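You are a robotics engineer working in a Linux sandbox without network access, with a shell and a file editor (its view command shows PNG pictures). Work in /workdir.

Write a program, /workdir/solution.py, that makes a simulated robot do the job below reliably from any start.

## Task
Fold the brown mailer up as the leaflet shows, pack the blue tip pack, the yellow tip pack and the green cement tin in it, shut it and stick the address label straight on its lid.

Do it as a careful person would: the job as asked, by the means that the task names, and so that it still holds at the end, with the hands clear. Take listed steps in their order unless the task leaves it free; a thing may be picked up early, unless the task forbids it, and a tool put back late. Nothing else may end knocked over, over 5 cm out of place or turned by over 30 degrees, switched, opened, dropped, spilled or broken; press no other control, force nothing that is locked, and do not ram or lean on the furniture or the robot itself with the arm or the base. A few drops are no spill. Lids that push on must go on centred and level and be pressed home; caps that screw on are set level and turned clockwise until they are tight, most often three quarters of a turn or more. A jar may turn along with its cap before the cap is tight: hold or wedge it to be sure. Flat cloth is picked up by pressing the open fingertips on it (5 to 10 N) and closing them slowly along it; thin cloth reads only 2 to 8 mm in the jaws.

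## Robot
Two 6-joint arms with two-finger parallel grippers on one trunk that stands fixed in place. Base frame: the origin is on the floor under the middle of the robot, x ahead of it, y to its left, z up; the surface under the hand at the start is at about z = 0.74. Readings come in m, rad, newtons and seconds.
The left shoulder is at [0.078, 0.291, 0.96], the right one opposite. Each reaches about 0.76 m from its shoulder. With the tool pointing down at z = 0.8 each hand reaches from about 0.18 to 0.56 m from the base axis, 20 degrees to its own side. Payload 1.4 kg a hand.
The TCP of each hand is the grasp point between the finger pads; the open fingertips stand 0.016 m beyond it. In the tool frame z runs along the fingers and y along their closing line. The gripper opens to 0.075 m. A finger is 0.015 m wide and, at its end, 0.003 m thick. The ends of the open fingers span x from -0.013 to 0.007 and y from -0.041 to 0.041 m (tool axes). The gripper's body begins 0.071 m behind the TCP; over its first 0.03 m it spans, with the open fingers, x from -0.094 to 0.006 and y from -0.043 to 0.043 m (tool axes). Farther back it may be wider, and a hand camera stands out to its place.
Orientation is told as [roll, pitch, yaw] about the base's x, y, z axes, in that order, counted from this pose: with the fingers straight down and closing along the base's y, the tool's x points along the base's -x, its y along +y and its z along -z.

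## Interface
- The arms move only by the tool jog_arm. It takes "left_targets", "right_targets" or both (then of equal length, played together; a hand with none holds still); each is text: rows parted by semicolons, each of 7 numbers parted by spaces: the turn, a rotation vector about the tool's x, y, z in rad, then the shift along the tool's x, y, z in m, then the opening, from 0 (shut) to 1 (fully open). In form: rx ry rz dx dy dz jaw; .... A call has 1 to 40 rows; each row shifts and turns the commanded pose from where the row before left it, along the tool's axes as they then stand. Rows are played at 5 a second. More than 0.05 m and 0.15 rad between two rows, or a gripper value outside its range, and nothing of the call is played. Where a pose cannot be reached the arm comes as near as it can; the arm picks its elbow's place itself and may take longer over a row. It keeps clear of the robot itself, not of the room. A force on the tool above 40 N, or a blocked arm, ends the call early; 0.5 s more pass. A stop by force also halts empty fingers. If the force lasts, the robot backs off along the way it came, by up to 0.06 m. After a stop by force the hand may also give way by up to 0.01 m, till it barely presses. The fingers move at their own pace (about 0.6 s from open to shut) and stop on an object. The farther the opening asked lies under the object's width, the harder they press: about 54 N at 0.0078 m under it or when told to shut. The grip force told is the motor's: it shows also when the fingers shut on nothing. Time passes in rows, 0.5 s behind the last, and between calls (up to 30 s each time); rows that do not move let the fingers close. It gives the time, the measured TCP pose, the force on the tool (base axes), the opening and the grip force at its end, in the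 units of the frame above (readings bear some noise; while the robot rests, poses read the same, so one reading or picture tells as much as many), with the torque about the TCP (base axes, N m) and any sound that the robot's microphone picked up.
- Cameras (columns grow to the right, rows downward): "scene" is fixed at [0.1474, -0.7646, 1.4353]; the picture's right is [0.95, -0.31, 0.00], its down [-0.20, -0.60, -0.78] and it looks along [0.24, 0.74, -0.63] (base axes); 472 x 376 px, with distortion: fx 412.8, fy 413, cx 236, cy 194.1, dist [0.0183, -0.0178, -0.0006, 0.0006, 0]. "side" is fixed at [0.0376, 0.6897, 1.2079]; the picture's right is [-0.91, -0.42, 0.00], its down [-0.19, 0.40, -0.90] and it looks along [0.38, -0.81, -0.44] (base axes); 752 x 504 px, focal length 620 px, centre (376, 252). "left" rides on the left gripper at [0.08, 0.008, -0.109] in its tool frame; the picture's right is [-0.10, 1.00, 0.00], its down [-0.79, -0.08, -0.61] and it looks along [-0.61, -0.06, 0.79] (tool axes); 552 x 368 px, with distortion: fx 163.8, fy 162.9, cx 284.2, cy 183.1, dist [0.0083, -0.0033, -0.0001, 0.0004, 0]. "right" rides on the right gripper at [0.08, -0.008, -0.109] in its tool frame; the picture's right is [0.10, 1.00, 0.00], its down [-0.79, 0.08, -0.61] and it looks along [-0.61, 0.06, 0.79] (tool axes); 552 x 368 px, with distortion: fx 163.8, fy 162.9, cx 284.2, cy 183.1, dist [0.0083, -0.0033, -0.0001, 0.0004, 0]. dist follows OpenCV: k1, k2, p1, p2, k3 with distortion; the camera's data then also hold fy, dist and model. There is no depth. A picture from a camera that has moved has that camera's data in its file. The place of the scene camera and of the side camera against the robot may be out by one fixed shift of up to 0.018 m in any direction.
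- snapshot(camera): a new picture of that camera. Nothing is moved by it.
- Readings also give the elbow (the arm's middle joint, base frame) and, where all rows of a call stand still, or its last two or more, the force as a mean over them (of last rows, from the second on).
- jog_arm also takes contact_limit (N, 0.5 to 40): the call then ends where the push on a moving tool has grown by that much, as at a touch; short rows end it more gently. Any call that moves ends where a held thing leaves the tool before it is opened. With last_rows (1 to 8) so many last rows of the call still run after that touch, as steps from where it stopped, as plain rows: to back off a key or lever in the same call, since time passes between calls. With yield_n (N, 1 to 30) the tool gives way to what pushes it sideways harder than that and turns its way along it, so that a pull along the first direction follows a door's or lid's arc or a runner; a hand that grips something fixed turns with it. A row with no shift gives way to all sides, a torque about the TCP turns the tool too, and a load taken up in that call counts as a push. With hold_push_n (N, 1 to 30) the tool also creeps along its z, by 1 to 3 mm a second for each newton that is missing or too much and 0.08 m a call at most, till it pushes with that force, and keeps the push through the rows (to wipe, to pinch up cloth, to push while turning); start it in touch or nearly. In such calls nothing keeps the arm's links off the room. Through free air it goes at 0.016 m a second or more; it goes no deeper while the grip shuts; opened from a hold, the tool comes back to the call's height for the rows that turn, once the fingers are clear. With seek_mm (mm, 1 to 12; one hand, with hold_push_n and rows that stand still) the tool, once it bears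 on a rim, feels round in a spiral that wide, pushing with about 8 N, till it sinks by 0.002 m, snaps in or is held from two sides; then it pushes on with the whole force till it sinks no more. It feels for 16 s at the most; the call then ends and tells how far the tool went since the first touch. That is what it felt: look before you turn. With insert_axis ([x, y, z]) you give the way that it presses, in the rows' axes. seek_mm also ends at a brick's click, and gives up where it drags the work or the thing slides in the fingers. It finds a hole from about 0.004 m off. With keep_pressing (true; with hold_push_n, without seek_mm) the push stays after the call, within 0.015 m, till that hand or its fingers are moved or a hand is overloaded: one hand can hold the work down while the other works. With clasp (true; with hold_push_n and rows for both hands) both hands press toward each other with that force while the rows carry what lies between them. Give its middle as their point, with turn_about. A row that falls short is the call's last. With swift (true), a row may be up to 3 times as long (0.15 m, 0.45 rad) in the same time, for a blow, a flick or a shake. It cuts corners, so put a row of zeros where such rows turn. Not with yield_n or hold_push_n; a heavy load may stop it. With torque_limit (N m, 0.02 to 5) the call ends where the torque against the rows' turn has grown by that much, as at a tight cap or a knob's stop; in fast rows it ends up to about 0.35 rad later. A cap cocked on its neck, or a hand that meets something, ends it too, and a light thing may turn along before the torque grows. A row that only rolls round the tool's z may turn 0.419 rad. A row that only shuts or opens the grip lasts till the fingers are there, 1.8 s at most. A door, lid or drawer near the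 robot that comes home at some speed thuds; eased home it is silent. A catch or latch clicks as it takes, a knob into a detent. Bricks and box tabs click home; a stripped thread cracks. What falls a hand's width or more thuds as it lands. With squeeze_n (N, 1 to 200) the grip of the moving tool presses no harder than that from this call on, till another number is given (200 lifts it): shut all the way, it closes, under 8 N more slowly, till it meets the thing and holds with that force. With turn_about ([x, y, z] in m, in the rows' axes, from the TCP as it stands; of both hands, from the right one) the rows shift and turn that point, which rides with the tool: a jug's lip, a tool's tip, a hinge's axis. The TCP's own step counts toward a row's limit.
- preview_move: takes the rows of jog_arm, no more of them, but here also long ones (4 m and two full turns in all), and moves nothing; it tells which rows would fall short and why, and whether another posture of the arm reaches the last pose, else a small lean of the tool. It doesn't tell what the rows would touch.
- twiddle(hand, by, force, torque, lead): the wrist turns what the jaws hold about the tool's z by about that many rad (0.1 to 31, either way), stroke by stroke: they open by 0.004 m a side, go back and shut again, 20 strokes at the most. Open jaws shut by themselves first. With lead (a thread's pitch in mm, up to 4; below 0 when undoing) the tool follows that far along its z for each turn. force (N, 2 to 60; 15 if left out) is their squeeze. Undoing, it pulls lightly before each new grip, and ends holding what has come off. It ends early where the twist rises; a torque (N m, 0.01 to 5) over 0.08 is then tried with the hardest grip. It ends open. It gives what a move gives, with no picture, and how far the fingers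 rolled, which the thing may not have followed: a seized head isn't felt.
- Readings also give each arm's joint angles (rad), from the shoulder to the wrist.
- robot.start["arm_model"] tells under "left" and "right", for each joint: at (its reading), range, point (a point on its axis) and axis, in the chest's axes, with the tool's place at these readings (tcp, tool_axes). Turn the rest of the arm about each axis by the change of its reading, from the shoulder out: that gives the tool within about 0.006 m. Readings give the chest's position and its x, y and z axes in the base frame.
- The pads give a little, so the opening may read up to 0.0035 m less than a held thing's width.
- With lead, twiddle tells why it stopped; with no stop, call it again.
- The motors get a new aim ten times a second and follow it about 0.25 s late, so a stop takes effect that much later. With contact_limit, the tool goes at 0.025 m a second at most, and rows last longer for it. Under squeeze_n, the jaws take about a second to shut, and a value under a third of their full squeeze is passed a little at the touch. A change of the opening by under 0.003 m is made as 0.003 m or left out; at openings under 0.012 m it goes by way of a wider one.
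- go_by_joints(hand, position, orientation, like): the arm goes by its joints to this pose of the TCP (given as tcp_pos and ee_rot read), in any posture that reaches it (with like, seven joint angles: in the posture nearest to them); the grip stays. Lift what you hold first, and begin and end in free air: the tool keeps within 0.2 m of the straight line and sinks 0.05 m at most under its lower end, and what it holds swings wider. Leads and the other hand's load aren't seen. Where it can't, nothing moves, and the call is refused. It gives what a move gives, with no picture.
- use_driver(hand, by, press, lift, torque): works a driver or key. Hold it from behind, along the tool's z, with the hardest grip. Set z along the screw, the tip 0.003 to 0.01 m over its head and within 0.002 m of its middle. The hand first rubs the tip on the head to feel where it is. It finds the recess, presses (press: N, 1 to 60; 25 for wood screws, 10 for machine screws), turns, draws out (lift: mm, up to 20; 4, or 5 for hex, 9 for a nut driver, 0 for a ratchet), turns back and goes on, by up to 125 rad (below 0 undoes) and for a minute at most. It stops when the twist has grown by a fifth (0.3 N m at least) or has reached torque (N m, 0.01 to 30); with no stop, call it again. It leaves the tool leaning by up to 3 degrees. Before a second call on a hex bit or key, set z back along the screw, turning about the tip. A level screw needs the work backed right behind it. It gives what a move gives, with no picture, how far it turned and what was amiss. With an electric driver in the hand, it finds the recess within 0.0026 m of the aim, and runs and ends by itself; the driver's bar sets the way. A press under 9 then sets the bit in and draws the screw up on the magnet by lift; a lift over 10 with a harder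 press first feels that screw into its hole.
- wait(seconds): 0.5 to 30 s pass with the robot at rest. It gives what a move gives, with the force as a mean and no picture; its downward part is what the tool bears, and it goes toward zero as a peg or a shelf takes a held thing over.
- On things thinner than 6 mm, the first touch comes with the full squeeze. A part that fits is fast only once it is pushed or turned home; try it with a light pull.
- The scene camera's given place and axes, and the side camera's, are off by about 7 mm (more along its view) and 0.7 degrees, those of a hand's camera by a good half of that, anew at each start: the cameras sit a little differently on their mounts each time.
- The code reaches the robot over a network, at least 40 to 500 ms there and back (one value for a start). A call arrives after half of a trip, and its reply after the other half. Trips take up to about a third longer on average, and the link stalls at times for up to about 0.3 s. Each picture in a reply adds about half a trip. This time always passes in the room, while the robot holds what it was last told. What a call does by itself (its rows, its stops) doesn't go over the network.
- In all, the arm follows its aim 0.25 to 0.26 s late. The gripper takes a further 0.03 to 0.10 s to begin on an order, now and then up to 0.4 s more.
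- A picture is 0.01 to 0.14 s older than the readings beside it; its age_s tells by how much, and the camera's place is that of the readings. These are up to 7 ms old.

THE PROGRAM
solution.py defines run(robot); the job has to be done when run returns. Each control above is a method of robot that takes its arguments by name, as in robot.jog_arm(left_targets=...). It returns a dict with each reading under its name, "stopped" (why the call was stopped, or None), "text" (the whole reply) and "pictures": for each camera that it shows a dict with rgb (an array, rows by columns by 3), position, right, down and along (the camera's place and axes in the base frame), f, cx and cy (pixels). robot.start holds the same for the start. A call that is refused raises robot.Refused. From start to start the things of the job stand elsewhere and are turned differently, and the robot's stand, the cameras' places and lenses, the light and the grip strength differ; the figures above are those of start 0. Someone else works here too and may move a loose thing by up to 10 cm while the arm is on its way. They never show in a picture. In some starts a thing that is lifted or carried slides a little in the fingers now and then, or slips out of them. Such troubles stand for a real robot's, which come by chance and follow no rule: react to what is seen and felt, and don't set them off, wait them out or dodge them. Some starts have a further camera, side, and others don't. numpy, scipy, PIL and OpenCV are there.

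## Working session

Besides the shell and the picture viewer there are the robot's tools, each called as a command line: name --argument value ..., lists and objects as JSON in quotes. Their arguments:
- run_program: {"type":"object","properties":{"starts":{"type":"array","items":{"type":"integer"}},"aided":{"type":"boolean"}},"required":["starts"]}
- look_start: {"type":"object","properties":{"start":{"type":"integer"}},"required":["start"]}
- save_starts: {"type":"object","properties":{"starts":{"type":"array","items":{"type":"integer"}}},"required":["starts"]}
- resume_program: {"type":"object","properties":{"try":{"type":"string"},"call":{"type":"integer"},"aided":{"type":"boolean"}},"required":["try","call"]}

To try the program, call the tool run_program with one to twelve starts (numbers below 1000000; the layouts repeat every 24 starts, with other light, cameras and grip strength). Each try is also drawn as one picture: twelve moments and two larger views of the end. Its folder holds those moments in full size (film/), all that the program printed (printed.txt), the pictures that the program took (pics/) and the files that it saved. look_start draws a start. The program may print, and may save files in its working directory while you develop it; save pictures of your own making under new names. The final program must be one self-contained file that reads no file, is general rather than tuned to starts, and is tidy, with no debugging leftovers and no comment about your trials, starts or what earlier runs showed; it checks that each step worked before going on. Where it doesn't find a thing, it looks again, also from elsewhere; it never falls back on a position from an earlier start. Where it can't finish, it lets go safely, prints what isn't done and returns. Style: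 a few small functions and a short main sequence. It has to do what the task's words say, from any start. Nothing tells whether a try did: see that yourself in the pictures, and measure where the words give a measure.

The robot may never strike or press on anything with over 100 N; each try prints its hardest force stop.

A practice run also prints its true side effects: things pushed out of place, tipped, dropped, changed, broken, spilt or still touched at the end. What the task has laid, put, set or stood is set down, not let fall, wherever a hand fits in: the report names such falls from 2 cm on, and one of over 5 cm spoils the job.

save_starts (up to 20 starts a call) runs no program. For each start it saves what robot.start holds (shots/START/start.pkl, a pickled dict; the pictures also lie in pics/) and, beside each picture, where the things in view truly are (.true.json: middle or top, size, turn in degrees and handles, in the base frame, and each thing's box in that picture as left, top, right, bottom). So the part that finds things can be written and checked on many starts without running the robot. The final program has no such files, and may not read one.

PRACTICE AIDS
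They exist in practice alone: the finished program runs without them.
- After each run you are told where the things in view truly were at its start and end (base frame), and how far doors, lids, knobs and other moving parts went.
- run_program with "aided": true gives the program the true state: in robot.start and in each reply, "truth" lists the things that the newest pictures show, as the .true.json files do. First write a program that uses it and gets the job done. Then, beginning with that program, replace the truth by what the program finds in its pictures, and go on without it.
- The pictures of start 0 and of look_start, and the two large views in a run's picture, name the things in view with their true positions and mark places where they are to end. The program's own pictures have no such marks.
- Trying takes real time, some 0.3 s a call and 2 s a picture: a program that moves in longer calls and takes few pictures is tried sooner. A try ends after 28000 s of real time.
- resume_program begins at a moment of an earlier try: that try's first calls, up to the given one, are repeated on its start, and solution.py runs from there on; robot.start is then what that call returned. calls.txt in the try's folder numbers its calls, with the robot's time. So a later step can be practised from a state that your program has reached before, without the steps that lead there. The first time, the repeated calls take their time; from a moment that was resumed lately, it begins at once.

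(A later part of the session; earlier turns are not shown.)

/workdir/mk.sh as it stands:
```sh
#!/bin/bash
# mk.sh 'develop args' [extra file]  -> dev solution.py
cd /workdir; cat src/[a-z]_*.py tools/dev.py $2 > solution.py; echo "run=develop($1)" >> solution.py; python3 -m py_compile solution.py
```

```bash
cd /workdir && ./mk.sh "peek=1,fine=(4,)+tuple(range(12,23)),noside=1" && tail -1 solution.py && grep -n "fixed" src/*.py | head -40
```

```text
run=develop(peek=1,fine=(4,)+tuple(range(12,23)),noside=1)
src/e_watch.py:28:        self.fixed = [name for name in ('scene', 'side') if name in robot.start['pictures']]
src/e_watch.py:141:        """Brings the estimate up to date with new pictures; if they do not fit, with all fixed cameras and then by a search.
src/e_watch.py:147:                views = [self.view(name) for name in dict.fromkeys([*names, *self.fixed * effort])]
src/f_hand.py:177:                    self.look(*HANDS, *self.fixed, spans={name: (0, 90 if name == 'lid' else 110) for name in creases if name not in self.locked})
src/f_hand.py:182:        views = [self.view(name) for name in (*HANDS, *self.fixed)]
src/f_hand.py:203:                return self.find(name, [self.view(camera) for camera in (hand, *self.fixed)])
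src/h_fold.py:275:        self.look('left', *self.fixed, spans={'front': (60, 95), 'back': (40, 95)})
src/j_shut.py:85:        self.look('left', *self.fixed, spans={'lid': (30, 75)})
src/k_label.py:91:        views, arm.load = [self.view(name) for name in ('left', *self.fixed)], load
src/k_label.py:108:        self.look('left', *self.fixed)
src/k_label.py:144:        self.look('left', *self.fixed)
src/k_label.py:145:        views = [self.view(name) for name in ('left', *self.fixed)]
src/k_label.py:150:        self.look('left', *self.fixed)
```

run_program --starts '[180,181,182,183,184,185,186,187,188,189,190,191]' --aided true

```text
start 180: the program ran to its end; ended at 1384 s after 795 calls; force stops 4, the hardest at 40 N; side effects: none; picture: runs/162_start180/film.png
truly, at the start (base frame, m): brown mailer middle [0.434, -0.084, 0.741], turned -81.0 degrees; blue tip pack middle [0.406, 0.233, 0.749], turned 107.0 degrees; brown mailer inside top [0.437, -0.083, 0.743], turned -81.0 degrees; yellow tip pack middle [0.589, 0.238, 0.749], turned 104.0 degrees; green cement tin middle [0.498, 0.234, 0.748], turned -135.0 degrees; address label middle [0.57, -0.384, 0.815], turned -115.0 degrees; brown mailer right front ear middle [0.362, -0.217, 0.741], turned to -0.0 degrees (shut 90.0, open 0.0); brown mailer front wall middle [0.342, -0.098, 0.741], turned to -0.0 degrees (shut 90.0, open 0.0); brown mailer right outer wall middle [0.455, -0.217, 0.741], turned to -0.0 degrees (shut 90.0, open 0.0); brown mailer right wall top middle [0.461, -0.257, 0.741], turned to 0.0 degrees (shut 90.0, open 0.0); brown mailer right inner wall middle [0.467, -0.295, 0.741], turned to 0.0 degrees (shut 90.0, open 0.0); brown mailer right back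 ear middle [0.543, -0.188, 0.741], turned to 0.0 degrees (shut 90.0, open 0.0); brown mailer back wall middle [0.526, -0.069, 0.741], turned to -0.0 degrees (shut 90.0, open 0.0); brown mailer left front ear middle [0.324, 0.02, 0.741], turned to -0.0 degrees (shut 90.0, open 0.0); brown mailer left outer wall middle [0.412, 0.049, 0.741], turned to -0.0 degrees (shut 90.0, open 0.0); brown mailer right lid wing middle [0.633, -0.168, 0.741], turned to 0.0 degrees (shut 90.0, open 0.0)
truly, at the end (base frame, m): address label middle [0.405, -0.038, 0.815], turned -89.0 degrees; brown mailer right wall top middle [0.408, -0.112, 0.815], turned to 86.2 degrees (shut 90.0, open 0.0); brown mailer right front ear middle [0.376, -0.112, 0.777], turned to 89.5 degrees (shut 90.0, open 0.0); brown mailer left wall top middle [0.404, 0.078, 0.814], turned to 92.2 degrees (shut 90.0, open 0.0); brown mailer right outer wall middle [0.408, -0.115, 0.778], turned to 89.6 degrees (shut 90.0, open 0.0); brown mailer right lid wing middle [0.409, -0.104, 0.785], turned to 90.0 degrees (shut 90.0, open 0.0); brown mailer right inner wall middle [0.408, -0.108, 0.779], turned to 93.3 degrees (shut 90.0, open 0.0); brown mailer left outer wall middle [0.404, 0.082, 0.778], turned to 89.6 degrees (shut 90.0, open 0.0); brown mailer left inner wall middle [0.404, 0.075, 0.778], turned to 87.3 degrees (shut 90.0, open 0.0); brown mailer lid middle [0.406, -0.017, 0.812], turned to 91.4 degrees (shut 90.0, open 0.0); brown mailer front wall middle [0.349, -0.018, 0.778], turned to 89.3 degrees (shut 90.0, open 0.0); brown mailer tuck flap middle [0.352, -0.018, 0.777], turned to 88.3 degrees (shut 90.0, open 0.0); label feeder middle [0.594, -0.395, 0.777], turned -115.0 degrees; brown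 mailer back wall middle [0.462, -0.016, 0.778], turned to 91.0 degrees (shut 90.0, open 0.0); white dye bottle middle [0.385, -0.63, 0.782], turned -90.0 degrees; dauber brush middle [0.495, -0.63, 0.778], turned 90.0 degrees
truly, parts that move: brown mailer right front ear turns from 90 (shut) to 0 (open) degrees: -0 at the start, -7.7 to 156.2 on the way, 89.5 at the end; brown mailer front wall turns from 90 (shut) to 0 (open) degrees: -0 at the start, -0 to 137.8 on the way, 89.3 at the end; brown mailer right outer wall turns from 90 (shut) to 0 (open) degrees: -0 at the start, -0 to 90.5 on the way, 89.6 at the end; brown mailer right wall top turns from 90 (shut) to 0 (open) degrees: 0 at the start, -3.4 to 87.3 on the way, 86.2 at the end; brown mailer right inner wall turns from 90 (shut) to 0 (open) degrees: 0 at the start, -0.1 to 139.2 on the way, 93.3 at the end; brown mailer right back ear turns from 90 (shut) to 0 (open) degrees: 0 at the start, 0 to 172 on the way, 89.5 at the end; brown mailer back wall turns from 90 (shut) to 0 (open) degrees: -0 at the start, -0 to 91.1 on the way, 91 at the end; brown mailer left front ear turns from 90 (shut) to 0 (open) degrees: -0 at the start, -5.7 to 155.9 on the way, 89.5 at the end
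Trying again, as the left hand missed its grip.
Trying again, as the left hand missed its grip.
Trying again, as a move was cut short: stopped in row 2 (right hand): the force on the tool passed its limit at 40 N (the readings are from after the stop); the commanded pose is now the measured one.
Trying again, as a move was cut short: stopped in row 1 (right hand): the force on the tool passed its limit at 40 N (the readings are from after the stop); the commanded pose is now the measured one.

start 181: the program ran to its end; ended at 1142 s after 622 calls; force stops 0; side effects: none; picture: runs/162_start181/film.png
truly, at the start (base frame, m): brown mailer middle [0.393, -0.047, 0.741], turned -57.0 degrees; blue tip pack middle [0.483, 0.269, 0.749], turned 6.0 degrees; brown mailer inside top [0.396, -0.045, 0.743], turned -57.0 degrees; yellow tip pack middle [0.682, 0.187, 0.749], turned -80.0 degrees; green cement tin middle [0.599, 0.243, 0.748], turned -159.0 degrees; address label middle [0.545, -0.369, 0.815], turned -109.0 degrees; brown mailer front wall middle [0.315, -0.098, 0.741], turned to -0.0 degrees (shut 90.0, open 0.0); brown mailer left inner wall middle [0.276, 0.132, 0.741], turned to 0.0 degrees (shut 90.0, open 0.0); brown mailer right front ear middle [0.382, -0.198, 0.741], turned to -0.0 degrees (shut 90.0, open 0.0); brown mailer left wall top middle [0.297, 0.1, 0.741], turned to 0.0 degrees (shut 90.0, open 0.0); brown mailer left back ear middle [0.404, 0.104, 0.741], turned to 0.0 degrees (shut 90.0, open 0.0); brown mailer left outer wall middle [0.319, 0.066, 0.741], turned to -0.0 degrees (shut 90.0, open 0.0); brown mailer left front ear middle [0.25, 0.004, 0.741], turned to -0.0 degrees (shut 90.0, open 0.0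); brown mailer left lid wing middle [0.484, 0.149, 0.741], turned to 0.0 degrees (shut 90.0, open 0.0); brown mailer right outer wall middle [0.467, -0.16, 0.741], turned to -0.0 degrees (shut 90.0, open 0.0); brown mailer right wall top middle [0.489, -0.193, 0.741], turned to 0.0 degrees (shut 90.0, open 0.0)
truly, at the end (base frame, m): address label middle [0.403, -0.033, 0.815], turned -87.0 degrees; brown mailer right wall top middle [0.408, -0.106, 0.814], turned to 91.8 degrees (shut 90.0, open 0.0); brown mailer left wall top middle [0.396, 0.084, 0.814], turned to 91.9 degrees (shut 90.0, open 0.0); brown mailer right front ear middle [0.376, -0.108, 0.777], turned to 89.5 degrees (shut 90.0, open 0.0); brown mailer right outer wall middle [0.408, -0.109, 0.778], turned to 89.6 degrees (shut 90.0, open 0.0); brown mailer right lid wing middle [0.409, -0.098, 0.785], turned to 89.2 degrees (shut 90.0, open 0.0); brown mailer right inner wall middle [0.408, -0.102, 0.778], turned to 87.6 degrees (shut 90.0, open 0.0); brown mailer left outer wall middle [0.396, 0.088, 0.778], turned to 89.6 degrees (shut 90.0, open 0.0); brown mailer left lid wing middle [0.398, 0.076, 0.785], turned to 90.1 degrees (shut 90.0, open 0.0); brown mailer left inner wall middle [0.396, 0.08, 0.778], turned to 87.5 degrees (shut 90.0, open 0.0); white dye bottle middle [0.335, -0.58, 0.782], turned -90.0 degrees; label feeder middle [0.569, -0.377, 0.777], turned -109.0 degrees; brown mailer lid middle [0.402, -0.011, 0.812], turned to 91.4 degrees (shut 90.0, open 0.0); brown mailer front wall middle [0.345, -0.014, 0.778], turned to 89.3 degrees (shut 90.0, open 0.0); brown mailer tuck flap middle [0.348, -0.014, 0.777], turned to 88.3 degrees (shut 90.0, open 0.0); dauber brush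 middle [0.445, -0.58, 0.778], turned 90.0 degrees
truly, parts that move: brown mailer front wall turns from 90 (shut) to 0 (open) degrees: -0 at the start, -0 to 139.3 on the way, 89.3 at the end; brown mailer left inner wall turns from 90 (shut) to 0 (open) degrees: 0 at the start, 0 to 138.2 on the way, 87.5 at the end; brown mailer right front ear turns from 90 (shut) to 0 (open) degrees: -0 at the start, -11 to 156.8 on the way, 89.5 at the end; brown mailer left wall top turns from 90 (shut) to 0 (open) degrees: 0 at the start, -1 to 94.9 on the way, 91.9 at the end; brown mailer left back ear turns from 90 (shut) to 0 (open) degrees: 0 at the start, 0 to 172 on the way, 89.5 at the end; brown mailer left outer wall turns from 90 (shut) to 0 (open) degrees: -0 at the start, -0 to 90.5 on the way, 89.6 at the end; brown mailer left front ear turns from 90 (shut) to 0 (open) degrees: -0 at the start, -8.7 to 156.5 on the way, 89.5 at the end; brown mailer left lid wing turns from 90 (shut) to 0 (open) degrees: 0 at the start, 0 to 166.9 on the way, 90.1 at the end

start 182: the program ran to its end; ended at 991 s after 642 calls; force stops 0; side effects: none; picture: runs/162_start182/film.png
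truly, at the start (base frame, m): brown mailer middle [0.392, 0.033, 0.741], turned -65.0 degrees; blue tip pack middle [0.456, 0.353, 0.749], turned 115.0 degrees; brown mailer inside top [0.396, 0.035, 0.743], turned -65.0 degrees; yellow tip pack middle [0.653, 0.332, 0.749], turned -21.0 degrees; green cement tin middle [0.76, 0.339, 0.748], turned -170.0 degrees; address label middle [0.599, -0.198, 0.815], turned -81.0 degrees; brown mailer left inner wall middle [0.303, 0.228, 0.741], turned to 0.0 degrees (shut 90.0, open 0.0); brown mailer left wall top middle [0.319, 0.192, 0.741], turned to 0.0 degrees (shut 90.0, open 0.0); brown mailer front wall middle [0.308, -0.005, 0.741], turned to -0.0 degrees (shut 90.0, open 0.0); brown mailer left outer wall middle [0.336, 0.156, 0.741], turned to -0.0 degrees (shut 90.0, open 0.0); brown mailer right front ear middle [0.359, -0.114, 0.741], turned to -0.0 degrees (shut 90.0, open 0.0); brown mailer left back ear middle [0.425, 0.181, 0.741], turned to 0.0 degrees (shut 90.0, open 0.0); brown mailer left front ear middle [0.259, 0.105, 0.741], turned to -0.0 degrees (shut 90.0, open 0.0); brown mailer right outer wall middle [0.448, -0.089, 0.741], turned to -0.0 degrees (shut 90.0, open 0.0); brown mailer left lid wing middle [0.512, 0.214, 0.741], turned to 0.0 degrees (shut 90.0, open 0.0); brown mailer right wall top middle [0.465, -0.126, 0.741], turned to 0.0 degrees (shut 90.0, open 0.0)
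truly, at the end (base frame, m): address label middle [0.398, -0.031, 0.815], turned -88.0 degrees; brown mailer right wall top middle [0.399, -0.104, 0.814], turned to 91.3 degrees (shut 90.0, open 0.0); brown mailer left wall top middle [0.394, 0.086, 0.815], turned to 89.6 degrees (shut 90.0, open 0.0); white dye bottle middle [0.385, -0.48, 0.782], turned -90.0 degrees; brown mailer right front ear middle [0.368, -0.105, 0.777], turned to 89.5 degrees (shut 90.0, open 0.0); brown mailer right outer wall middle [0.4, -0.108, 0.778], turned to 89.6 degrees (shut 90.0, open 0.0); brown mailer right lid wing middle [0.401, -0.096, 0.785], turned to 89.2 degrees (shut 90.0, open 0.0); brown mailer right inner wall middle [0.399, -0.101, 0.778], turned to 88.1 degrees (shut 90.0, open 0.0); brown mailer left outer wall middle [0.394, 0.089, 0.778], turned to 89.6 degrees (shut 90.0, open 0.0); brown mailer left inner wall middle [0.394, 0.082, 0.779], turned to 89.8 degrees (shut 90.0, open 0.0); dauber brush middle [0.495, -0.48, 0.778], turned 90.0 degrees; brown mailer lid middle [0.397, -0.009, 0.812], turned to 91.4 degrees (shut 90.0, open 0.0); brown mailer front wall middle [0.34, -0.011, 0.778], turned to 89.4 degrees (shut 90.0, open 0.0); brown polish tin middle [0.385, -0.57, 0.757], turned 90.0 degrees; brown mailer back wall middle [0.452, -0.007, 0.778], turned to 91.0 degrees (shut 90.0, open 0.0); label feeder middle [0.624, -0.194, 0.777], turned -81.0 degrees
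truly, parts that move: brown mailer left inner wall turns from 90 (shut) to 0 (open) degrees: 0 at the start, 0 to 137.7 on the way, 89.8 at the end; brown mailer left wall top turns from 90 (shut) to 0 (open) degrees: 0 at the start, -1.8 to 94.9 on the way, 89.6 at the end; brown mailer front wall turns from 90 (shut) to 0 (open) degrees: -0 at the start, -0 to 138.9 on the way, 89.4 at the end; brown mailer left outer wall turns from 90 (shut) to 0 (open) degrees: -0 at the start, -0 to 90.5 on the way, 89.6 at the end; brown mailer right front ear turns from 90 (shut) to 0 (open) degrees: -0 at the start, -9.2 to 156.7 on the way, 89.5 at the end; brown mailer left back ear turns from 90 (shut) to 0 (open) degrees: 0 at the start, 0 to 172 on the way, 89.5 at the end; brown mailer left front ear turns from 90 (shut) to 0 (open) degrees: -0 at the start, -7.5 to 156.2 on the way, 89.5 at the end; brown mailer right outer wall turns from 90 (shut) to 0 (open) degrees: -0 at the start, -0 to 90.4 on the way, 89.6 at the end

start 183: the program ran to its end; ended at 1094 s after 684 calls; force stops 1, the hardest at 50 N; side effects: none; picture: runs/162_start183/film.png
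truly, at the start (base frame, m): brown mailer middle [0.41, -0.035, 0.741], turned -73.0 degrees; blue tip pack middle [0.408, 0.296, 0.749], turned 3.0 degrees; brown mailer inside top [0.414, -0.034, 0.743], turned -73.0 degrees; yellow tip pack middle [0.469, 0.226, 0.749], turned -2.0 degrees; green cement tin middle [0.578, 0.285, 0.748], turned -112.0 degrees; address label middle [0.278, -0.305, 0.815], turned -68.0 degrees; brown mailer left inner wall middle [0.348, 0.169, 0.741], turned to 0.0 degrees (shut 90.0, open 0.0); brown mailer left wall top middle [0.359, 0.132, 0.741], turned to 0.0 degrees (shut 90.0, open 0.0); brown mailer front wall middle [0.321, -0.062, 0.741], turned to 0.0 degrees (shut 90.0, open 0.0); brown mailer left outer wall middle [0.371, 0.094, 0.741], turned to -0.0 degrees (shut 90.0, open 0.0); brown mailer left front ear middle [0.287, 0.053, 0.741], turned to -0.0 degrees (shut 90.0, open 0.0); brown mailer left back ear middle [0.463, 0.106, 0.741], turned to 0.0 degrees (shut 90.0, open 0.0); brown mailer right front ear middle [0.357, -0.177, 0.741], turned to -0.0 degrees (shut 90.0, open 0.0); label feeder middle [0.302, -0.296, 0.777], turned -68.0 degrees; brown mailer right outer wall middle [0.449, -0.165, 0.741], turned to -0.0 degrees (shut 90.0, open 0.0); brown mailer left lid wing middle [0.553, 0.127, 0.741], turned to 0.0 degrees (shut 90.0, open 0.0)
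truly, at the end (base frame, m): address label middle [0.447, -0.013, 0.815], turned -49.0 degrees; label feeder middle [0.302, -0.296, 0.777], turned -68.0 degrees; brown mailer left wall top middle [0.373, 0.073, 0.814], turned to 91.6 degrees (shut 90.0, open 0.0); brown mailer left outer wall middle [0.37, 0.076, 0.778], turned to 89.6 degrees (shut 90.0, open 0.0); brown mailer left lid wing middle [0.379, 0.069, 0.785], turned to 89.2 degrees (shut 90.0, open 0.0); brown mailer left inner wall middle [0.375, 0.07, 0.778], turned to 87.9 degrees (shut 90.0, open 0.0); brown mailer left front ear middle [0.349, 0.053, 0.777], turned to 89.5 degrees (shut 90.0, open 0.0); brown mailer right front ear middle [0.473, -0.092, 0.777], turned to 89.5 degrees (shut 90.0, open 0.0); brown mailer right wall top middle [0.497, -0.071, 0.814], turned to 91.7 degrees (shut 90.0, open 0.0); brown mailer front wall middle [0.392, -0.036, 0.778], turned to 89.3 degrees (shut 90.0, open 0.0); brown mailer tuck flap middle [0.394, -0.034, 0.777], turned to 88.3 degrees (shut 90.0, open 0.0); white dye bottle middle [0.285, -0.58, 0.782], turned -90.0 degrees; brown mailer right lid wing middle [0.493, -0.064, 0.785], turned to 89.2 degrees (shut 90.0, open 0.0); brown mailer right outer wall middle [0.499, -0.073, 0.778], turned to 89.6 degrees (shut 90.0, open 0.0); brown mailer right inner wall middle [0.494, -0.068, 0.778], turned to 87.8 degrees (shut 90.0, open 0.0); dauber brush middle [0.395, -0.58, 0.778], turned 90.0 degrees
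truly, parts that move: brown mailer left inner wall turns from 90 (shut) to 0 (open) degrees: 0 at the start, 0 to 137.4 on the way, 87.9 at the end; brown mailer left wall top turns from 90 (shut) to 0 (open) degrees: 0 at the start, -1.9 to 94.9 on the way, 91.6 at the end; brown mailer front wall turns from 90 (shut) to 0 (open) degrees: 0 at the start, 0 to 139.1 on the way, 89.3 at the end; brown mailer left outer wall turns from 90 (shut) to 0 (open) degrees: -0 at the start, -0 to 90.4 on the way, 89.6 at the end; brown mailer left front ear turns from 90 (shut) to 0 (open) degrees: -0 at the start, -8 to 156.8 on the way, 89.5 at the end; brown mailer left back ear turns from 90 (shut) to 0 (open) degrees: 0 at the start, 0 to 172 on the way, 89.5 at the end; brown mailer right front ear turns from 90 (shut) to 0 (open) degrees: -0 at the start, -10.2 to 157.4 on the way, 89.5 at the end; brown mailer right outer wall turns from 90 (shut) to 0 (open) degrees: -0 at the start, -0 to 90.4 on the way, 89.6 at the end
Trying again, as a move was cut short: stopped in row 7 (right hand): the force on the tool passed its limit at 50 N (the readings are from after the stop); the commanded pose is now the measured one.
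Trying again, as a move was cut short: stopped in row 5 (left hand): the held thing left the tool; the commanded pose is now the measured one.

start 184: the program ran to its end; ended at 993 s after 678 calls; force stops 0; side effects: none; picture: runs/162_start184/film.png
truly, at the start (base frame, m): brown mailer middle [0.345, 0.038, 0.741], turned -104.0 degrees; blue tip pack middle [0.487, 0.39, 0.749], turned 175.0 degrees; brown mailer inside top [0.349, 0.037, 0.743], turned -104.0 degrees; yellow tip pack middle [0.534, 0.247, 0.749], turned 47.0 degrees; green cement tin middle [0.646, 0.288, 0.748], turned 135.0 degrees; address label middle [0.391, -0.274, 0.815], turned -78.0 degrees; brown mailer right front ear middle [0.227, -0.056, 0.741], turned to -0.0 degrees (shut 90.0, open 0.0); brown mailer right outer wall middle [0.312, -0.093, 0.741], turned to -0.0 degrees (shut 90.0, open 0.0); brown mailer left front ear middle [0.286, 0.177, 0.741], turned to -0.0 degrees (shut 90.0, open 0.0); brown mailer left wall top middle [0.388, 0.207, 0.741], turned to 0.0 degrees (shut 90.0, open 0.0); brown mailer left inner wall middle [0.398, 0.245, 0.741], turned to 0.0 degrees (shut 90.0, open 0.0); brown mailer front wall middle [0.255, 0.061, 0.741], turned to -0.0 degrees (shut 90.0, open 0.0); brown mailer left outer wall middle [0.378, 0.169, 0.741], turned to -0.0 degrees (shut 90.0, open 0.0); brown mailer right wall top middle [0.302, -0.132, 0.741], turned to 0.0 degrees (shut 90.0, open 0.0); brown mailer right inner wall middle [0.292, -0.17, 0.741], turned to 0.0 degrees (shut 90.0, open 0.0); brown mailer right back ear middle [0.404, -0.101, 0.741], turned to 0.0 degrees (shut 90.0, open 0.0)
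truly, at the end (base frame, m): address label middle [0.39, -0.026, 0.815], turned -86.0 degrees; label feeder middle [0.416, -0.268, 0.777], turned -79.0 degrees; white dye bottle middle [0.335, -0.48, 0.782], turned -90.0 degrees; brown mailer right wall top middle [0.398, -0.102, 0.814], turned to 92.2 degrees (shut 90.0, open 0.0); brown mailer left wall top middle [0.387, 0.088, 0.815], turned to 89.2 degrees (shut 90.0, open 0.0); brown mailer right outer wall middle [0.398, -0.105, 0.778], turned to 89.6 degrees (shut 90.0, open 0.0); brown mailer left outer wall middle [0.387, 0.091, 0.778], turned to 89.6 degrees (shut 90.0, open 0.0); brown mailer right lid wing middle [0.4, -0.094, 0.785], turned to 89.2 degrees (shut 90.0, open 0.0); brown mailer right inner wall middle [0.398, -0.098, 0.778], turned to 87.2 degrees (shut 90.0, open 0.0); brown mailer left lid wing middle [0.39, 0.08, 0.785], turned to 89.2 degrees (shut 90.0, open 0.0); brown mailer left inner wall middle [0.387, 0.084, 0.779], turned to 90.2 degrees (shut 90.0, open 0.0); dauber brush middle [0.445, -0.48, 0.778], turned 90.0 degrees; brown mailer lid middle [0.393, -0.007, 0.812], turned to 91.4 degrees (shut 90.0, open 0.0); brown polish tin middle [0.335, -0.57, 0.757], turned 90.0 degrees; brown mailer front wall middle [0.336, -0.01, 0.778], turned to 89.4 degrees (shut 90.0, open 0.0); black polish lid middle [0.445, -0.57, 0.747], turned 90.0 degrees
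truly, parts that move: brown mailer right front ear turns from 90 (shut) to 0 (open) degrees: -0 at the start, -6.1 to 157.2 on the way, 89.5 at the end; brown mailer right outer wall turns from 90 (shut) to 0 (open) degrees: -0 at the start, -0 to 90.4 on the way, 89.6 at the end; brown mailer left front ear turns from 90 (shut) to 0 (open) degrees: -0 at the start, -4.8 to 157 on the way, 89.5 at the end; brown mailer left wall top turns from 90 (shut) to 0 (open) degrees: 0 at the start, -3.6 to 94.8 on the way, 89.2 at the end; brown mailer left inner wall turns from 90 (shut) to 0 (open) degrees: 0 at the start, 0 to 139.9 on the way, 90.2 at the end; brown mailer front wall turns from 90 (shut) to 0 (open) degrees: -0 at the start, -0 to 137.4 on the way, 89.4 at the end; brown mailer left outer wall turns from 90 (shut) to 0 (open) degrees: -0 at the start, -0 to 91 on the way, 89.6 at the end; brown mailer right wall top turns from 90 (shut) to 0 (open) degrees: 0 at the start, -0.6 to 94.7 on the way, 92.2 at the end
Trying again, as a move was cut short: out of reach.
Trying again, as the lid has sprung open.
Trying again, as the lid has sprung open.
FAILED at stage 22 the lid has sprung open

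start 185: the program ran to its end; ended at 1012 s after 612 calls; force stops 0; side effects: none; picture: runs/162_start185/film.png
truly, at the start (base frame, m): brown mailer middle [0.451, 0.073, 0.741], turned -114.0 degrees; blue tip pack middle [0.385, 0.319, 0.749], turned -45.0 degrees; brown mailer inside top [0.454, 0.071, 0.743], turned -114.0 degrees; yellow tip pack middle [0.746, 0.346, 0.749], turned 0.0 degrees; green cement tin middle [0.69, 0.236, 0.748], turned -110.0 degrees; address label middle [0.535, -0.326, 0.815], turned -97.0 degrees; brown mailer left front ear middle [0.415, 0.22, 0.741], turned to -0.0 degrees (shut 90.0, open 0.0); brown mailer front wall middle [0.366, 0.111, 0.741], turned to -0.0 degrees (shut 90.0, open 0.0); brown mailer right front ear middle [0.318, 0.0, 0.741], turned to -0.0 degrees (shut 90.0, open 0.0); brown mailer left outer wall middle [0.505, 0.196, 0.741], turned to -0.0 degrees (shut 90.0, open 0.0); brown mailer right wall top middle [0.38, -0.087, 0.741], turned to 0.0 degrees (shut 90.0, open 0.0); brown mailer right inner wall middle [0.364, -0.123, 0.741], turned to 0.0 degrees (shut 90.0, open 0.0); brown mailer right outer wall middle [0.396, -0.05, 0.741], turned to -0.0 degrees (shut 90.0, open 0.0); brown mailer left wall top middle [0.521, 0.233, 0.741], turned to 0.0 degrees (shut 90.0, open 0.0); brown mailer left inner wall middle [0.537, 0.269, 0.741], turned to 0.0 degrees (shut 90.0, open 0.0); brown mailer left back ear middle [0.583, 0.146, 0.741], turned to 0.0 degrees (shut 90.0, open 0.0)
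truly, at the end (base frame, m): address label middle [0.386, -0.03, 0.815], turned -87.0 degrees; brown mailer right wall top middle [0.393, -0.101, 0.814], turned to 91.9 degrees (shut 90.0, open 0.0); brown mailer left wall top middle [0.383, 0.089, 0.814], turned to 92.1 degrees (shut 90.0, open 0.0); brown mailer right front ear middle [0.361, -0.103, 0.777], turned to 89.5 degrees (shut 90.0, open 0.0); brown mailer right outer wall middle [0.393, -0.104, 0.778], turned to 89.6 degrees (shut 90.0, open 0.0); brown mailer left outer wall middle [0.383, 0.093, 0.778], turned to 89.6 degrees (shut 90.0, open 0.0); brown mailer right lid wing middle [0.395, -0.093, 0.785], turned to 89.5 degrees (shut 90.0, open 0.0); brown mailer right inner wall middle [0.393, -0.097, 0.778], turned to 87.5 degrees (shut 90.0, open 0.0); brown mailer left inner wall middle [0.383, 0.085, 0.778], turned to 87.4 degrees (shut 90.0, open 0.0); white dye bottle middle [0.435, -0.53, 0.782], turned -90.0 degrees; label feeder middle [0.561, -0.329, 0.777], turned -97.0 degrees; brown mailer lid middle [0.388, -0.006, 0.812], turned to 91.4 degrees (shut 90.0, open 0.0); brown mailer front wall middle [0.331, -0.009, 0.778], turned to 89.4 degrees (shut 90.0, open 0.0); brown mailer tuck flap middle [0.334, -0.009, 0.777], turned to 88.2 degrees (shut 90.0, open 0.0); brown mailer back wall middle [0.444, -0.003, 0.778], turned to 91.0 degrees (shut 90.0, open 0.0); dauber brush middle [0.545, -0.53, 0.778], turned 90.0 degrees
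truly, parts that move: brown mailer left front ear turns from 90 (shut) to 0 (open) degrees: -0 at the start, -7.5 to 157.1 on the way, 89.5 at the end; brown mailer front wall turns from 90 (shut) to 0 (open) degrees: -0 at the start, -0 to 138.8 on the way, 89.4 at the end; brown mailer right front ear turns from 90 (shut) to 0 (open) degrees: -0 at the start, -9.6 to 156.7 on the way, 89.5 at the end; brown mailer left outer wall turns from 90 (shut) to 0 (open) degrees: -0 at the start, -0 to 90.4 on the way, 89.6 at the end; brown mailer right wall top turns from 90 (shut) to 0 (open) degrees: 0 at the start, -3.5 to 94.3 on the way, 91.9 at the end; brown mailer right inner wall turns from 90 (shut) to 0 (open) degrees: 0 at the start, 0 to 139 on the way, 87.5 at the end; brown mailer right outer wall turns from 90 (shut) to 0 (open) degrees: -0 at the start, -0 to 90.4 on the way, 89.6 at the end; brown mailer left wall top turns from 90 (shut) to 0 (open) degrees: 0 at the start, -0.8 to 94.6 on the way, 92.1 at the end

start 186: the program ran to its end; ended at 1079 s after 646 calls; force stops 0; side effects: none; picture: runs/162_start186/film.png
truly, at the start (base frame, m): brown mailer middle [0.433, 0.022, 0.741], turned -90.0 degrees; blue tip pack middle [0.573, 0.335, 0.749], turned 121.0 degrees; brown mailer inside top [0.437, 0.021, 0.743], turned -90.0 degrees; yellow tip pack middle [0.604, 0.212, 0.749], turned -170.0 degrees; green cement tin middle [0.695, 0.352, 0.748], turned -35.0 degrees; address label middle [0.474, -0.315, 0.815], turned -78.0 degrees; white dye bottle middle [0.385, -0.53, 0.782], turned -90.0 degrees; brown polish tin middle [0.385, -0.62, 0.757], turned 90.0 degrees; dauber brush middle [0.495, -0.53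, 0.778], turned 90.0 degrees; label feeder middle [0.5, -0.31, 0.777], turned -78.0 degrees; brown mailer right inner wall middle [0.432, -0.193, 0.741], turned to 0.0 degrees (shut 90.0, open 0.0); black polish lid middle [0.495, -0.62, 0.747], turned 90.0 degrees; black polish tin middle [0.385, -0.71, 0.757], turned 90.0 degrees; brown mailer right wall top middle [0.433, -0.153, 0.741], turned to 0.0 degrees (shut 90.0, open 0.0); brown mailer left inner wall middle [0.434, 0.236, 0.741], turned to 0.0 degrees (shut 90.0, open 0.0); brown mailer right front ear middle [0.341, -0.098, 0.741], turned to -0.0 degrees (shut 90.0, open 0.0)
truly, at the end (base frame, m): address label middle [0.454, -0.012, 0.815], turned -47.0 degrees; label feeder middle [0.5, -0.31, 0.777], turned -78.0 degrees; brown mailer left wall top middle [0.374, 0.075, 0.814], turned to 91.2 degrees (shut 90.0, open 0.0); brown mailer left outer wall middle [0.372, 0.078, 0.778], turned to 89.6 degrees (shut 90.0, open 0.0); brown mailer left lid wing middle [0.381, 0.071, 0.785], turned to 89.2 degrees (shut 90.0, open 0.0); brown mailer left inner wall middle [0.376, 0.072, 0.778], turned to 88.3 degrees (shut 90.0, open 0.0); white dye bottle middle [0.385, -0.53, 0.782], turned -90.0 degrees; brown mailer left front ear middle [0.351, 0.054, 0.777], turned to 89.5 degrees (shut 90.0, open 0.0); brown mailer right front ear middle [0.481, -0.085, 0.777], turned to 89.5 degrees (shut 90.0, open 0.0); brown mailer front wall middle [0.398, -0.033, 0.778], turned to 89.3 degrees (shut 90.0, open 0.0); brown mailer tuck flap middle [0.4, -0.031, 0.777], turned to 88.3 degrees (shut 90.0, open 0.0); brown mailer right wall top middle [0.504, -0.064, 0.814], turned to 91.9 degrees (shut 90.0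, open 0.0); brown mailer lid middle [0.439, 0.006, 0.812], turned to 91.4 degrees (shut 90.0, open 0.0); brown mailer right lid wing middle [0.5, -0.056, 0.785], turned to 90.4 degrees (shut 90.0, open 0.0); brown mailer right outer wall middle [0.506, -0.066, 0.778], turned to 89.6 degrees (shut 90.0, open 0.0); dauber brush middle [0.495, -0.53, 0.778], turned 90.0 degrees
truly, parts that move: brown mailer right inner wall turns from 90 (shut) to 0 (open) degrees: 0 at the start, 0 to 133.5 on the way, 87.5 at the end; brown mailer right wall top turns from 90 (shut) to 0 (open) degrees: 0 at the start, -0.6 to 94.9 on the way, 91.9 at the end; brown mailer left inner wall turns from 90 (shut) to 0 (open) degrees: 0 at the start, 0 to 136.7 on the way, 88.3 at the end; brown mailer right front ear turns from 90 (shut) to 0 (open) degrees: -0 at the start, -7.6 to 156.6 on the way, 89.5 at the end; brown mailer right outer wall turns from 90 (shut) to 0 (open) degrees: -0 at the start, -0 to 90.4 on the way, 89.6 at the end; brown mailer right back ear turns from 90 (shut) to 0 (open) degrees: 0 at the start, 0 to 172 on the way, 89.5 at the end; brown mailer front wall turns from 90 (shut) to 0 (open) degrees: -0 at the start, -0 to 137.9 on the way, 89.3 at the end; brown mailer left front ear turns from 90 (shut) to 0 (open) degrees: -0 at the start, -5.8 to 155.9 on the way, 89.5 at the end

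start 187: the program ran to its end; ended at 1054 s after 656 calls; force stops 0; side effects: none; picture: runs/162_start187/film.png
truly, at the start (base frame, m): brown mailer middle [0.344, -0.01, 0.741], turned -103.0 degrees; blue tip pack middle [0.51, 0.196, 0.749], turned 97.0 degrees; brown mailer inside top [0.348, -0.011, 0.743], turned -103.0 degrees; yellow tip pack middle [0.639, 0.16, 0.749], turned -172.0 degrees; green cement tin middle [0.629, 0.246, 0.748], turned -64.0 degrees; address label middle [0.517, -0.43, 0.815], turned -83.0 degrees; brown mailer right front ear middle [0.228, -0.107, 0.741], turned to -0.0 degrees (shut 90.0, open 0.0); brown mailer front wall middle [0.254, 0.011, 0.741], turned to -0.0 degrees (shut 90.0, open 0.0); brown mailer right outer wall middle [0.314, -0.142, 0.741], turned to -0.0 degrees (shut 90.0, open 0.0); brown mailer right wall top middle [0.305, -0.18, 0.741], turned to 0.0 degrees (shut 90.0, open 0.0); brown mailer left front ear middle [0.282, 0.128, 0.741], turned to -0.0 degrees (shut 90.0, open 0.0); brown mailer right inner wall middle [0.296, -0.219, 0.741], turned to 0.0 degrees (shut 90.0, open 0.0); brown mailer left wall top middle [0.383, 0.16, 0.741], turned to 0.0 degrees (shut 90.0, open 0.0); brown mailer left outer wall middle [0.375, 0.122, 0.741], turned to -0.0 degrees (shut 90.0, open 0.0); brown mailer left inner wall middle [0.392, 0.199, 0.741], turned to 0.0 degrees (shut 90.0, open 0.0); brown mailer right back ear middle [0.407, -0.148, 0.741], turned to 0.0 degrees (shut 90.0, open 0.0)
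truly, at the end (base frame, m): address label middle [0.451, -0.021, 0.815], turned -48.0 degrees; brown mailer left wall top middle [0.374, 0.068, 0.814], turned to 91.4 degrees (shut 90.0, open 0.0); brown mailer left outer wall middle [0.372, 0.07, 0.778], turned to 89.6 degrees (shut 90.0, open 0.0); brown mailer left lid wing middle [0.381, 0.063, 0.785], turned to 89.2 degrees (shut 90.0, open 0.0); brown mailer left inner wall middle [0.377, 0.065, 0.778], turned to 88.0 degrees (shut 90.0, open 0.0); brown mailer left front ear middle [0.351, 0.046, 0.777], turned to 89.5 degrees (shut 90.0, open 0.0); label feeder middle [0.543, -0.427, 0.777], turned -83.0 degrees; brown mailer front wall middle [0.396, -0.041, 0.778], turned to 89.3 degrees (shut 90.0, open 0.0); brown mailer tuck flap middle [0.398, -0.039, 0.777], turned to 88.3 degrees (shut 90.0, open 0.0); brown mailer right wall top middle [0.502, -0.074, 0.814], turned to 91.1 degrees (shut 90.0, open 0.0); brown mailer right lid wing middle [0.498, -0.067, 0.785], turned to 89.2 degrees (shut 90.0, open 0.0); brown mailer right outer wall middle [0.504, -0.076, 0.778], turned to 89.6 degrees (shut 90.0, open 0.0); brown mailer right inner wall middle [0.5, -0.071, 0.778], turned to 88.3 degrees (shut 90.0, open 0.0); brown mailer lid middle [0.438, -0.003, 0.812], turned to 91.4 degrees (shut 90.0, open 0.0); brown mailer back wall middle [0.48, 0.034, 0.778], turned to 91.0 degrees (shut 90.0, open 0.0); white dye bottle middle [0.335, -0.63, 0.782], turned -90.0 degrees
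truly, parts that move: brown mailer right front ear turns from 90 (shut) to 0 (open) degrees: -0 at the start, -9.5 to 156.5 on the way, 89.5 at the end; brown mailer front wall turns from 90 (shut) to 0 (open) degrees: -0 at the start, -0 to 138.8 on the way, 89.3 at the end; brown mailer right outer wall turns from 90 (shut) to 0 (open) degrees: -0 at the start, -0 to 90.5 on the way, 89.6 at the end; brown mailer right wall top turns from 90 (shut) to 0 (open) degrees: 0 at the start, -2.3 to 94.9 on the way, 91.1 at the end; brown mailer left front ear turns from 90 (shut) to 0 (open) degrees: -0 at the start, -7.4 to 157.1 on the way, 89.5 at the end; brown mailer right inner wall turns from 90 (shut) to 0 (open) degrees: 0 at the start, 0 to 136.7 on the way, 88.3 at the end; brown mailer left wall top turns from 90 (shut) to 0 (open) degrees: 0 at the start, -1.8 to 94.9 on the way, 91.4 at the end; brown mailer left outer wall turns from 90 (shut) to 0 (open) degrees: -0 at the start, -0 to 90.4 on the way, 89.6 at the end

start 188: the program ran to its end; ended at 1022 s after 634 calls; force stops 0; side effects: none; picture: runs/162_start188/film.png
truly, at the start (base frame, m): brown mailer middle [0.356, -0.052, 0.741], turned -72.0 degrees; blue tip pack middle [0.292, 0.292, 0.749], turned -166.0 degrees; brown mailer inside top [0.36, -0.051, 0.743], turned -72.0 degrees; yellow tip pack middle [0.448, 0.286, 0.749], turned 148.0 degrees; green cement tin middle [0.575, 0.233, 0.748], turned -49.0 degrees; address label middle [0.54, -0.306, 0.815], turned -99.0 degrees; brown mailer front wall middle [0.268, -0.08, 0.741], turned to -0.0 degrees (shut 90.0, open 0.0); brown mailer right front ear middle [0.305, -0.194, 0.741], turned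 to -0.0 degrees (shut 90.0, open 0.0); brown mailer right outer wall middle [0.397, -0.18, 0.741], turned to -0.0 degrees (shut 90.0, open 0.0); brown mailer left inner wall middle [0.291, 0.152, 0.741], turned to 0.0 degrees (shut 90.0, open 0.0); brown mailer left wall top middle [0.303, 0.115, 0.741], turned to 0.0 degrees (shut 90.0, open 0.0); brown mailer right wall top middle [0.409, -0.218, 0.741], turned to 0.0 degrees (shut 90.0, open 0.0); brown mailer back wall middle [0.445, -0.023, 0.741], turned to -0.0 degrees (shut 90.0, open 0.0); brown mailer left outer wall middle [0.315, 0.077, 0.741], turned to -0.0 degrees (shut 90.0, open 0.0); brown mailer left front ear middle [0.232, 0.035, 0.741], turned to -0.0 degrees (shut 90.0, open 0.0); brown mailer right back ear middle [0.48, -0.138, 0.741], turned to 0.0 degrees (shut 90.0, open 0.0)
truly, at the end (base frame, m): brown mailer middle [0.397, -0.007, 0.741], turned -87.0 degrees; address label middle [0.394, -0.027, 0.815], turned -87.0 degrees; brown mailer right wall top middle [0.401, -0.102, 0.814], turned to 91.8 degrees (shut 90.0, open 0.0); brown mailer left wall top middle [0.392, 0.088, 0.814], turned to 91.8 degrees (shut 90.0, open 0.0); brown mailer right front ear middle [0.37, -0.104, 0.777], turned to 89.5 degrees (shut 90.0, open 0.0); brown mailer right outer wall middle [0.402, -0.106, 0.778], turned to 89.6 degrees (shut 90.0, open 0.0); brown mailer right lid wing middle [0.403, -0.094, 0.785], turned to 89.2 degrees (shut 90.0, open 0.0); brown mailer right inner wall middle [0.401, -0.098, 0.778], turned to 87.6 degrees (shut 90.0, open 0.0); brown mailer left outer wall middle [0.392, 0.091, 0.778], turned to 89.6 degrees (shut 90.0, open 0.0); brown mailer left inner wall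 middle [0.392, 0.084, 0.778], turned to 87.7 degrees (shut 90.0, open 0.0); label feeder middle [0.565, -0.311, 0.777], turned -99.0 degrees; white dye bottle middle [0.335, -0.58, 0.782], turned -90.0 degrees; brown mailer lid middle [0.397, -0.007, 0.812], turned to 91.4 degrees (shut 90.0, open 0.0); brown mailer front wall middle [0.34, -0.01, 0.778], turned to 89.3 degrees (shut 90.0, open 0.0); brown mailer tuck flap middle [0.343, -0.01, 0.777], turned to 88.3 degrees (shut 90.0, open 0.0); dauber brush middle [0.445, -0.58, 0.778], turned 90.0 degrees
truly, parts that move: brown mailer front wall turns from 90 (shut) to 0 (open) degrees: -0 at the start, -0 to 138.7 on the way, 89.3 at the end; brown mailer right front ear turns from 90 (shut) to 0 (open) degrees: -0 at the start, -9.5 to 156.1 on the way, 89.5 at the end; brown mailer right outer wall turns from 90 (shut) to 0 (open) degrees: -0 at the start, -0 to 90.5 on the way, 89.6 at the end; brown mailer left inner wall turns from 90 (shut) to 0 (open) degrees: 0 at the start, 0 to 137.5 on the way, 87.7 at the end; brown mailer left wall top turns from 90 (shut) to 0 (open) degrees: 0 at the start, -1.7 to 94.9 on the way, 91.8 at the end; brown mailer right wall top turns from 90 (shut) to 0 (open) degrees: 0 at the start, -3.9 to 94.2 on the way, 91.8 at the end; brown mailer back wall turns from 90 (shut) to 0 (open) degrees: -0 at the start, -0.1 to 91.1 on the way, 91 at the end; brown mailer left outer wall turns from 90 (shut) to 0 (open) degrees: -0 at the start, -0 to 90.4 on the way, 89.6 at the end

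start 189: the program ran to its end; ended at 1314 s after 660 calls; force stops 1, the hardest at 40 N; side effects: none; picture: runs/162_start189/film.png
truly, at the start (base frame, m): brown mailer middle [0.286, 0.049, 0.741], turned -82.0 degrees; blue tip pack middle [0.415, 0.284, 0.749], turned 114.0 degrees; brown mailer inside top [0.29, 0.049, 0.743], turned -82.0 degrees; yellow tip pack middle [0.572, 0.223, 0.749], turned 4.0 degrees; green cement tin middle [0.549, 0.308, 0.748], turned -20.0 degrees; address label middle [0.267, -0.391, 0.815], turned -87.0 degrees; brown mailer right outer wall middle [0.305, -0.085, 0.741], turned to -0.0 degrees (shut 90.0, open 0.0); brown mailer right front ear middle [0.212, -0.082, 0.741], turned to -0.0 degrees (shut 90.0, open 0.0); brown mailer right wall top middle [0.31, -0.124, 0.741], turned to 0.0 degrees (shut 90.0, open 0.0); brown mailer front wall middle [0.195, 0.036, 0.741], turned to -0.0 degrees (shut 90.0, open 0.0); brown mailer right back ear middle [0.393, -0.058, 0.741], turned to 0.0 degrees (shut 90.0, open 0.0); brown mailer right inner wall middle [0.315, -0.163, 0.741], turned to 0.0 degrees (shut 90.0, open 0.0); brown mailer back wall middle [0.379, 0.061, 0.741], turned to -0.0 degrees (shut 90.0, open 0.0); brown mailer right lid wing middle [0.484, -0.039, 0.741], turned to 0.0 degrees (shut 90.0, open 0.0); brown mailer left front ear middle [0.18, 0.156, 0.741], turned to -0.0 degrees (shut 90.0, open 0.0); brown mailer left outer wall middle [0.268, 0.183, 0.741], turned to -0.0 degrees (shut 90.0, open 0.0)
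truly, at the end (base frame, m): address label middle [0.448, -0.007, 0.815], turned -49.0 degrees; label feeder middle [0.293, -0.39, 0.777], turned -87.0 degrees; brown mailer left wall top middle [0.371, 0.08, 0.814], turned to 91.5 degrees (shut 90.0, open 0.0); brown mailer left outer wall middle [0.369, 0.082, 0.778], turned to 89.6 degrees (shut 90.0, open 0.0); brown mailer left lid wing middle [0.378, 0.075, 0.785], turned to 89.2 degrees (shut 90.0, open 0.0); brown mailer left inner wall middle [0.374, 0.077, 0.778], turned to 87.9 degrees (shut 90.0, open 0.0); brown mailer left front ear middle [0.348, 0.059, 0.777], turned to 89.5 degrees (shut 90.0, open 0.0); brown mailer right front ear middle [0.473, -0.085, 0.777], turned to 89.5 degrees (shut 90.0, open 0.0); brown mailer right wall top middle [0.497, -0.064, 0.814], turned to 91.7 degrees (shut 90.0, open 0.0); brown mailer front wall middle [0.391, -0.03, 0.778], turned to 89.3 degrees (shut 90.0, open 0.0); brown mailer tuck flap middle [0.393, -0.028, 0.777], turned to 88.3 degrees (shut 90.0, open 0.0); white dye bottle middle [0.285, -0.58, 0.782], turned -90.0 degrees; brown mailer right lid wing middle [0.493, -0.057, 0.785], turned to 89.2 degrees (shut 90.0, open 0.0); brown mailer right outer wall middle [0.499, -0.066, 0.778], turned to 89.6 degrees (shut 90.0, open 0.0); brown mailer right inner wall middle [0.494, -0.061, 0.778], turned to 87.8 degrees (shut 90.0, open 0.0); brown mailer lid middle [0.434, 0.008, 0.812], turned to 91.4 degrees (shut 90.0, open 0.0)
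truly, parts that move: brown mailer right outer wall turns from 90 (shut) to 0 (open) degrees: -0 at the start, -0 to 90.9 on the way, 89.6 at the end; brown mailer right front ear turns from 90 (shut) to 0 (open) degrees: -0 at the start, -10 to 156.5 on the way, 89.5 at the end; brown mailer right wall top turns from 90 (shut) to 0 (open) degrees: 0 at the start, -3.4 to 94.9 on the way, 91.7 at the end; brown mailer front wall turns from 90 (shut) to 0 (open) degrees: -0 at the start, -0 to 138.9 on the way, 89.3 at the end; brown mailer right back ear turns from 90 (shut) to 0 (open) degrees: 0 at the start, 0 to 172 on the way, 89.5 at the end; brown mailer right inner wall turns from 90 (shut) to 0 (open) degrees: 0 at the start, 0 to 138.6 on the way, 87.8 at the end; brown mailer back wall turns from 90 (shut) to 0 (open) degrees: -0 at the start, -0 to 91.1 on the way, 91 at the end; brown mailer right lid wing turns from 90 (shut) to 0 (open) degrees: 0 at the start, 0 to 158.6 on the way, 89.2 at the end

start 190: the program ran to its end; ended at 1008 s after 670 calls; force stops 0; side effects: none; picture: runs/162_start190/film.png
truly, at the start (base frame, m): brown mailer middle [0.342, -0.038, 0.741], turned -108.0 degrees; blue tip pack middle [0.281, 0.234, 0.749], turned 132.0 degrees; brown mailer inside top [0.346, -0.039, 0.743], turned -108.0 degrees; yellow tip pack middle [0.461, 0.235, 0.749], turned 24.0 degrees; green cement tin middle [0.535, 0.132, 0.748], turned 70.0 degrees; address label middle [0.494, -0.339, 0.815], turned -86.0 degrees; brown mailer right back ear middle [0.392, -0.18, 0.741], turned to 0.0 degrees (shut 90.0, open 0.0); brown mailer right outer wall middle [0.3, -0.166, 0.741], turned to -0.0 degrees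 (shut 90.0, open 0.0); brown mailer left inner wall middle [0.408, 0.166, 0.741], turned to 0.0 degrees (shut 90.0, open 0.0); brown mailer right wall top middle [0.288, -0.204, 0.741], turned to 0.0 degrees (shut 90.0, open 0.0); brown mailer left wall top middle [0.396, 0.129, 0.741], turned to 0.0 degrees (shut 90.0, open 0.0); brown mailer left front ear middle [0.292, 0.105, 0.741], turned to -0.0 degrees (shut 90.0, open 0.0); brown mailer left outer wall middle [0.383, 0.091, 0.741], turned to -0.0 degrees (shut 90.0, open 0.0); brown mailer right inner wall middle [0.276, -0.241, 0.741], turned to 0.0 degrees (shut 90.0, open 0.0); brown mailer back wall middle [0.431, -0.066, 0.741], turned to -0.0 degrees (shut 90.0, open 0.0); brown mailer right lid wing middle [0.482, -0.203, 0.741], turned to 0.0 degrees (shut 90.0, open 0.0)
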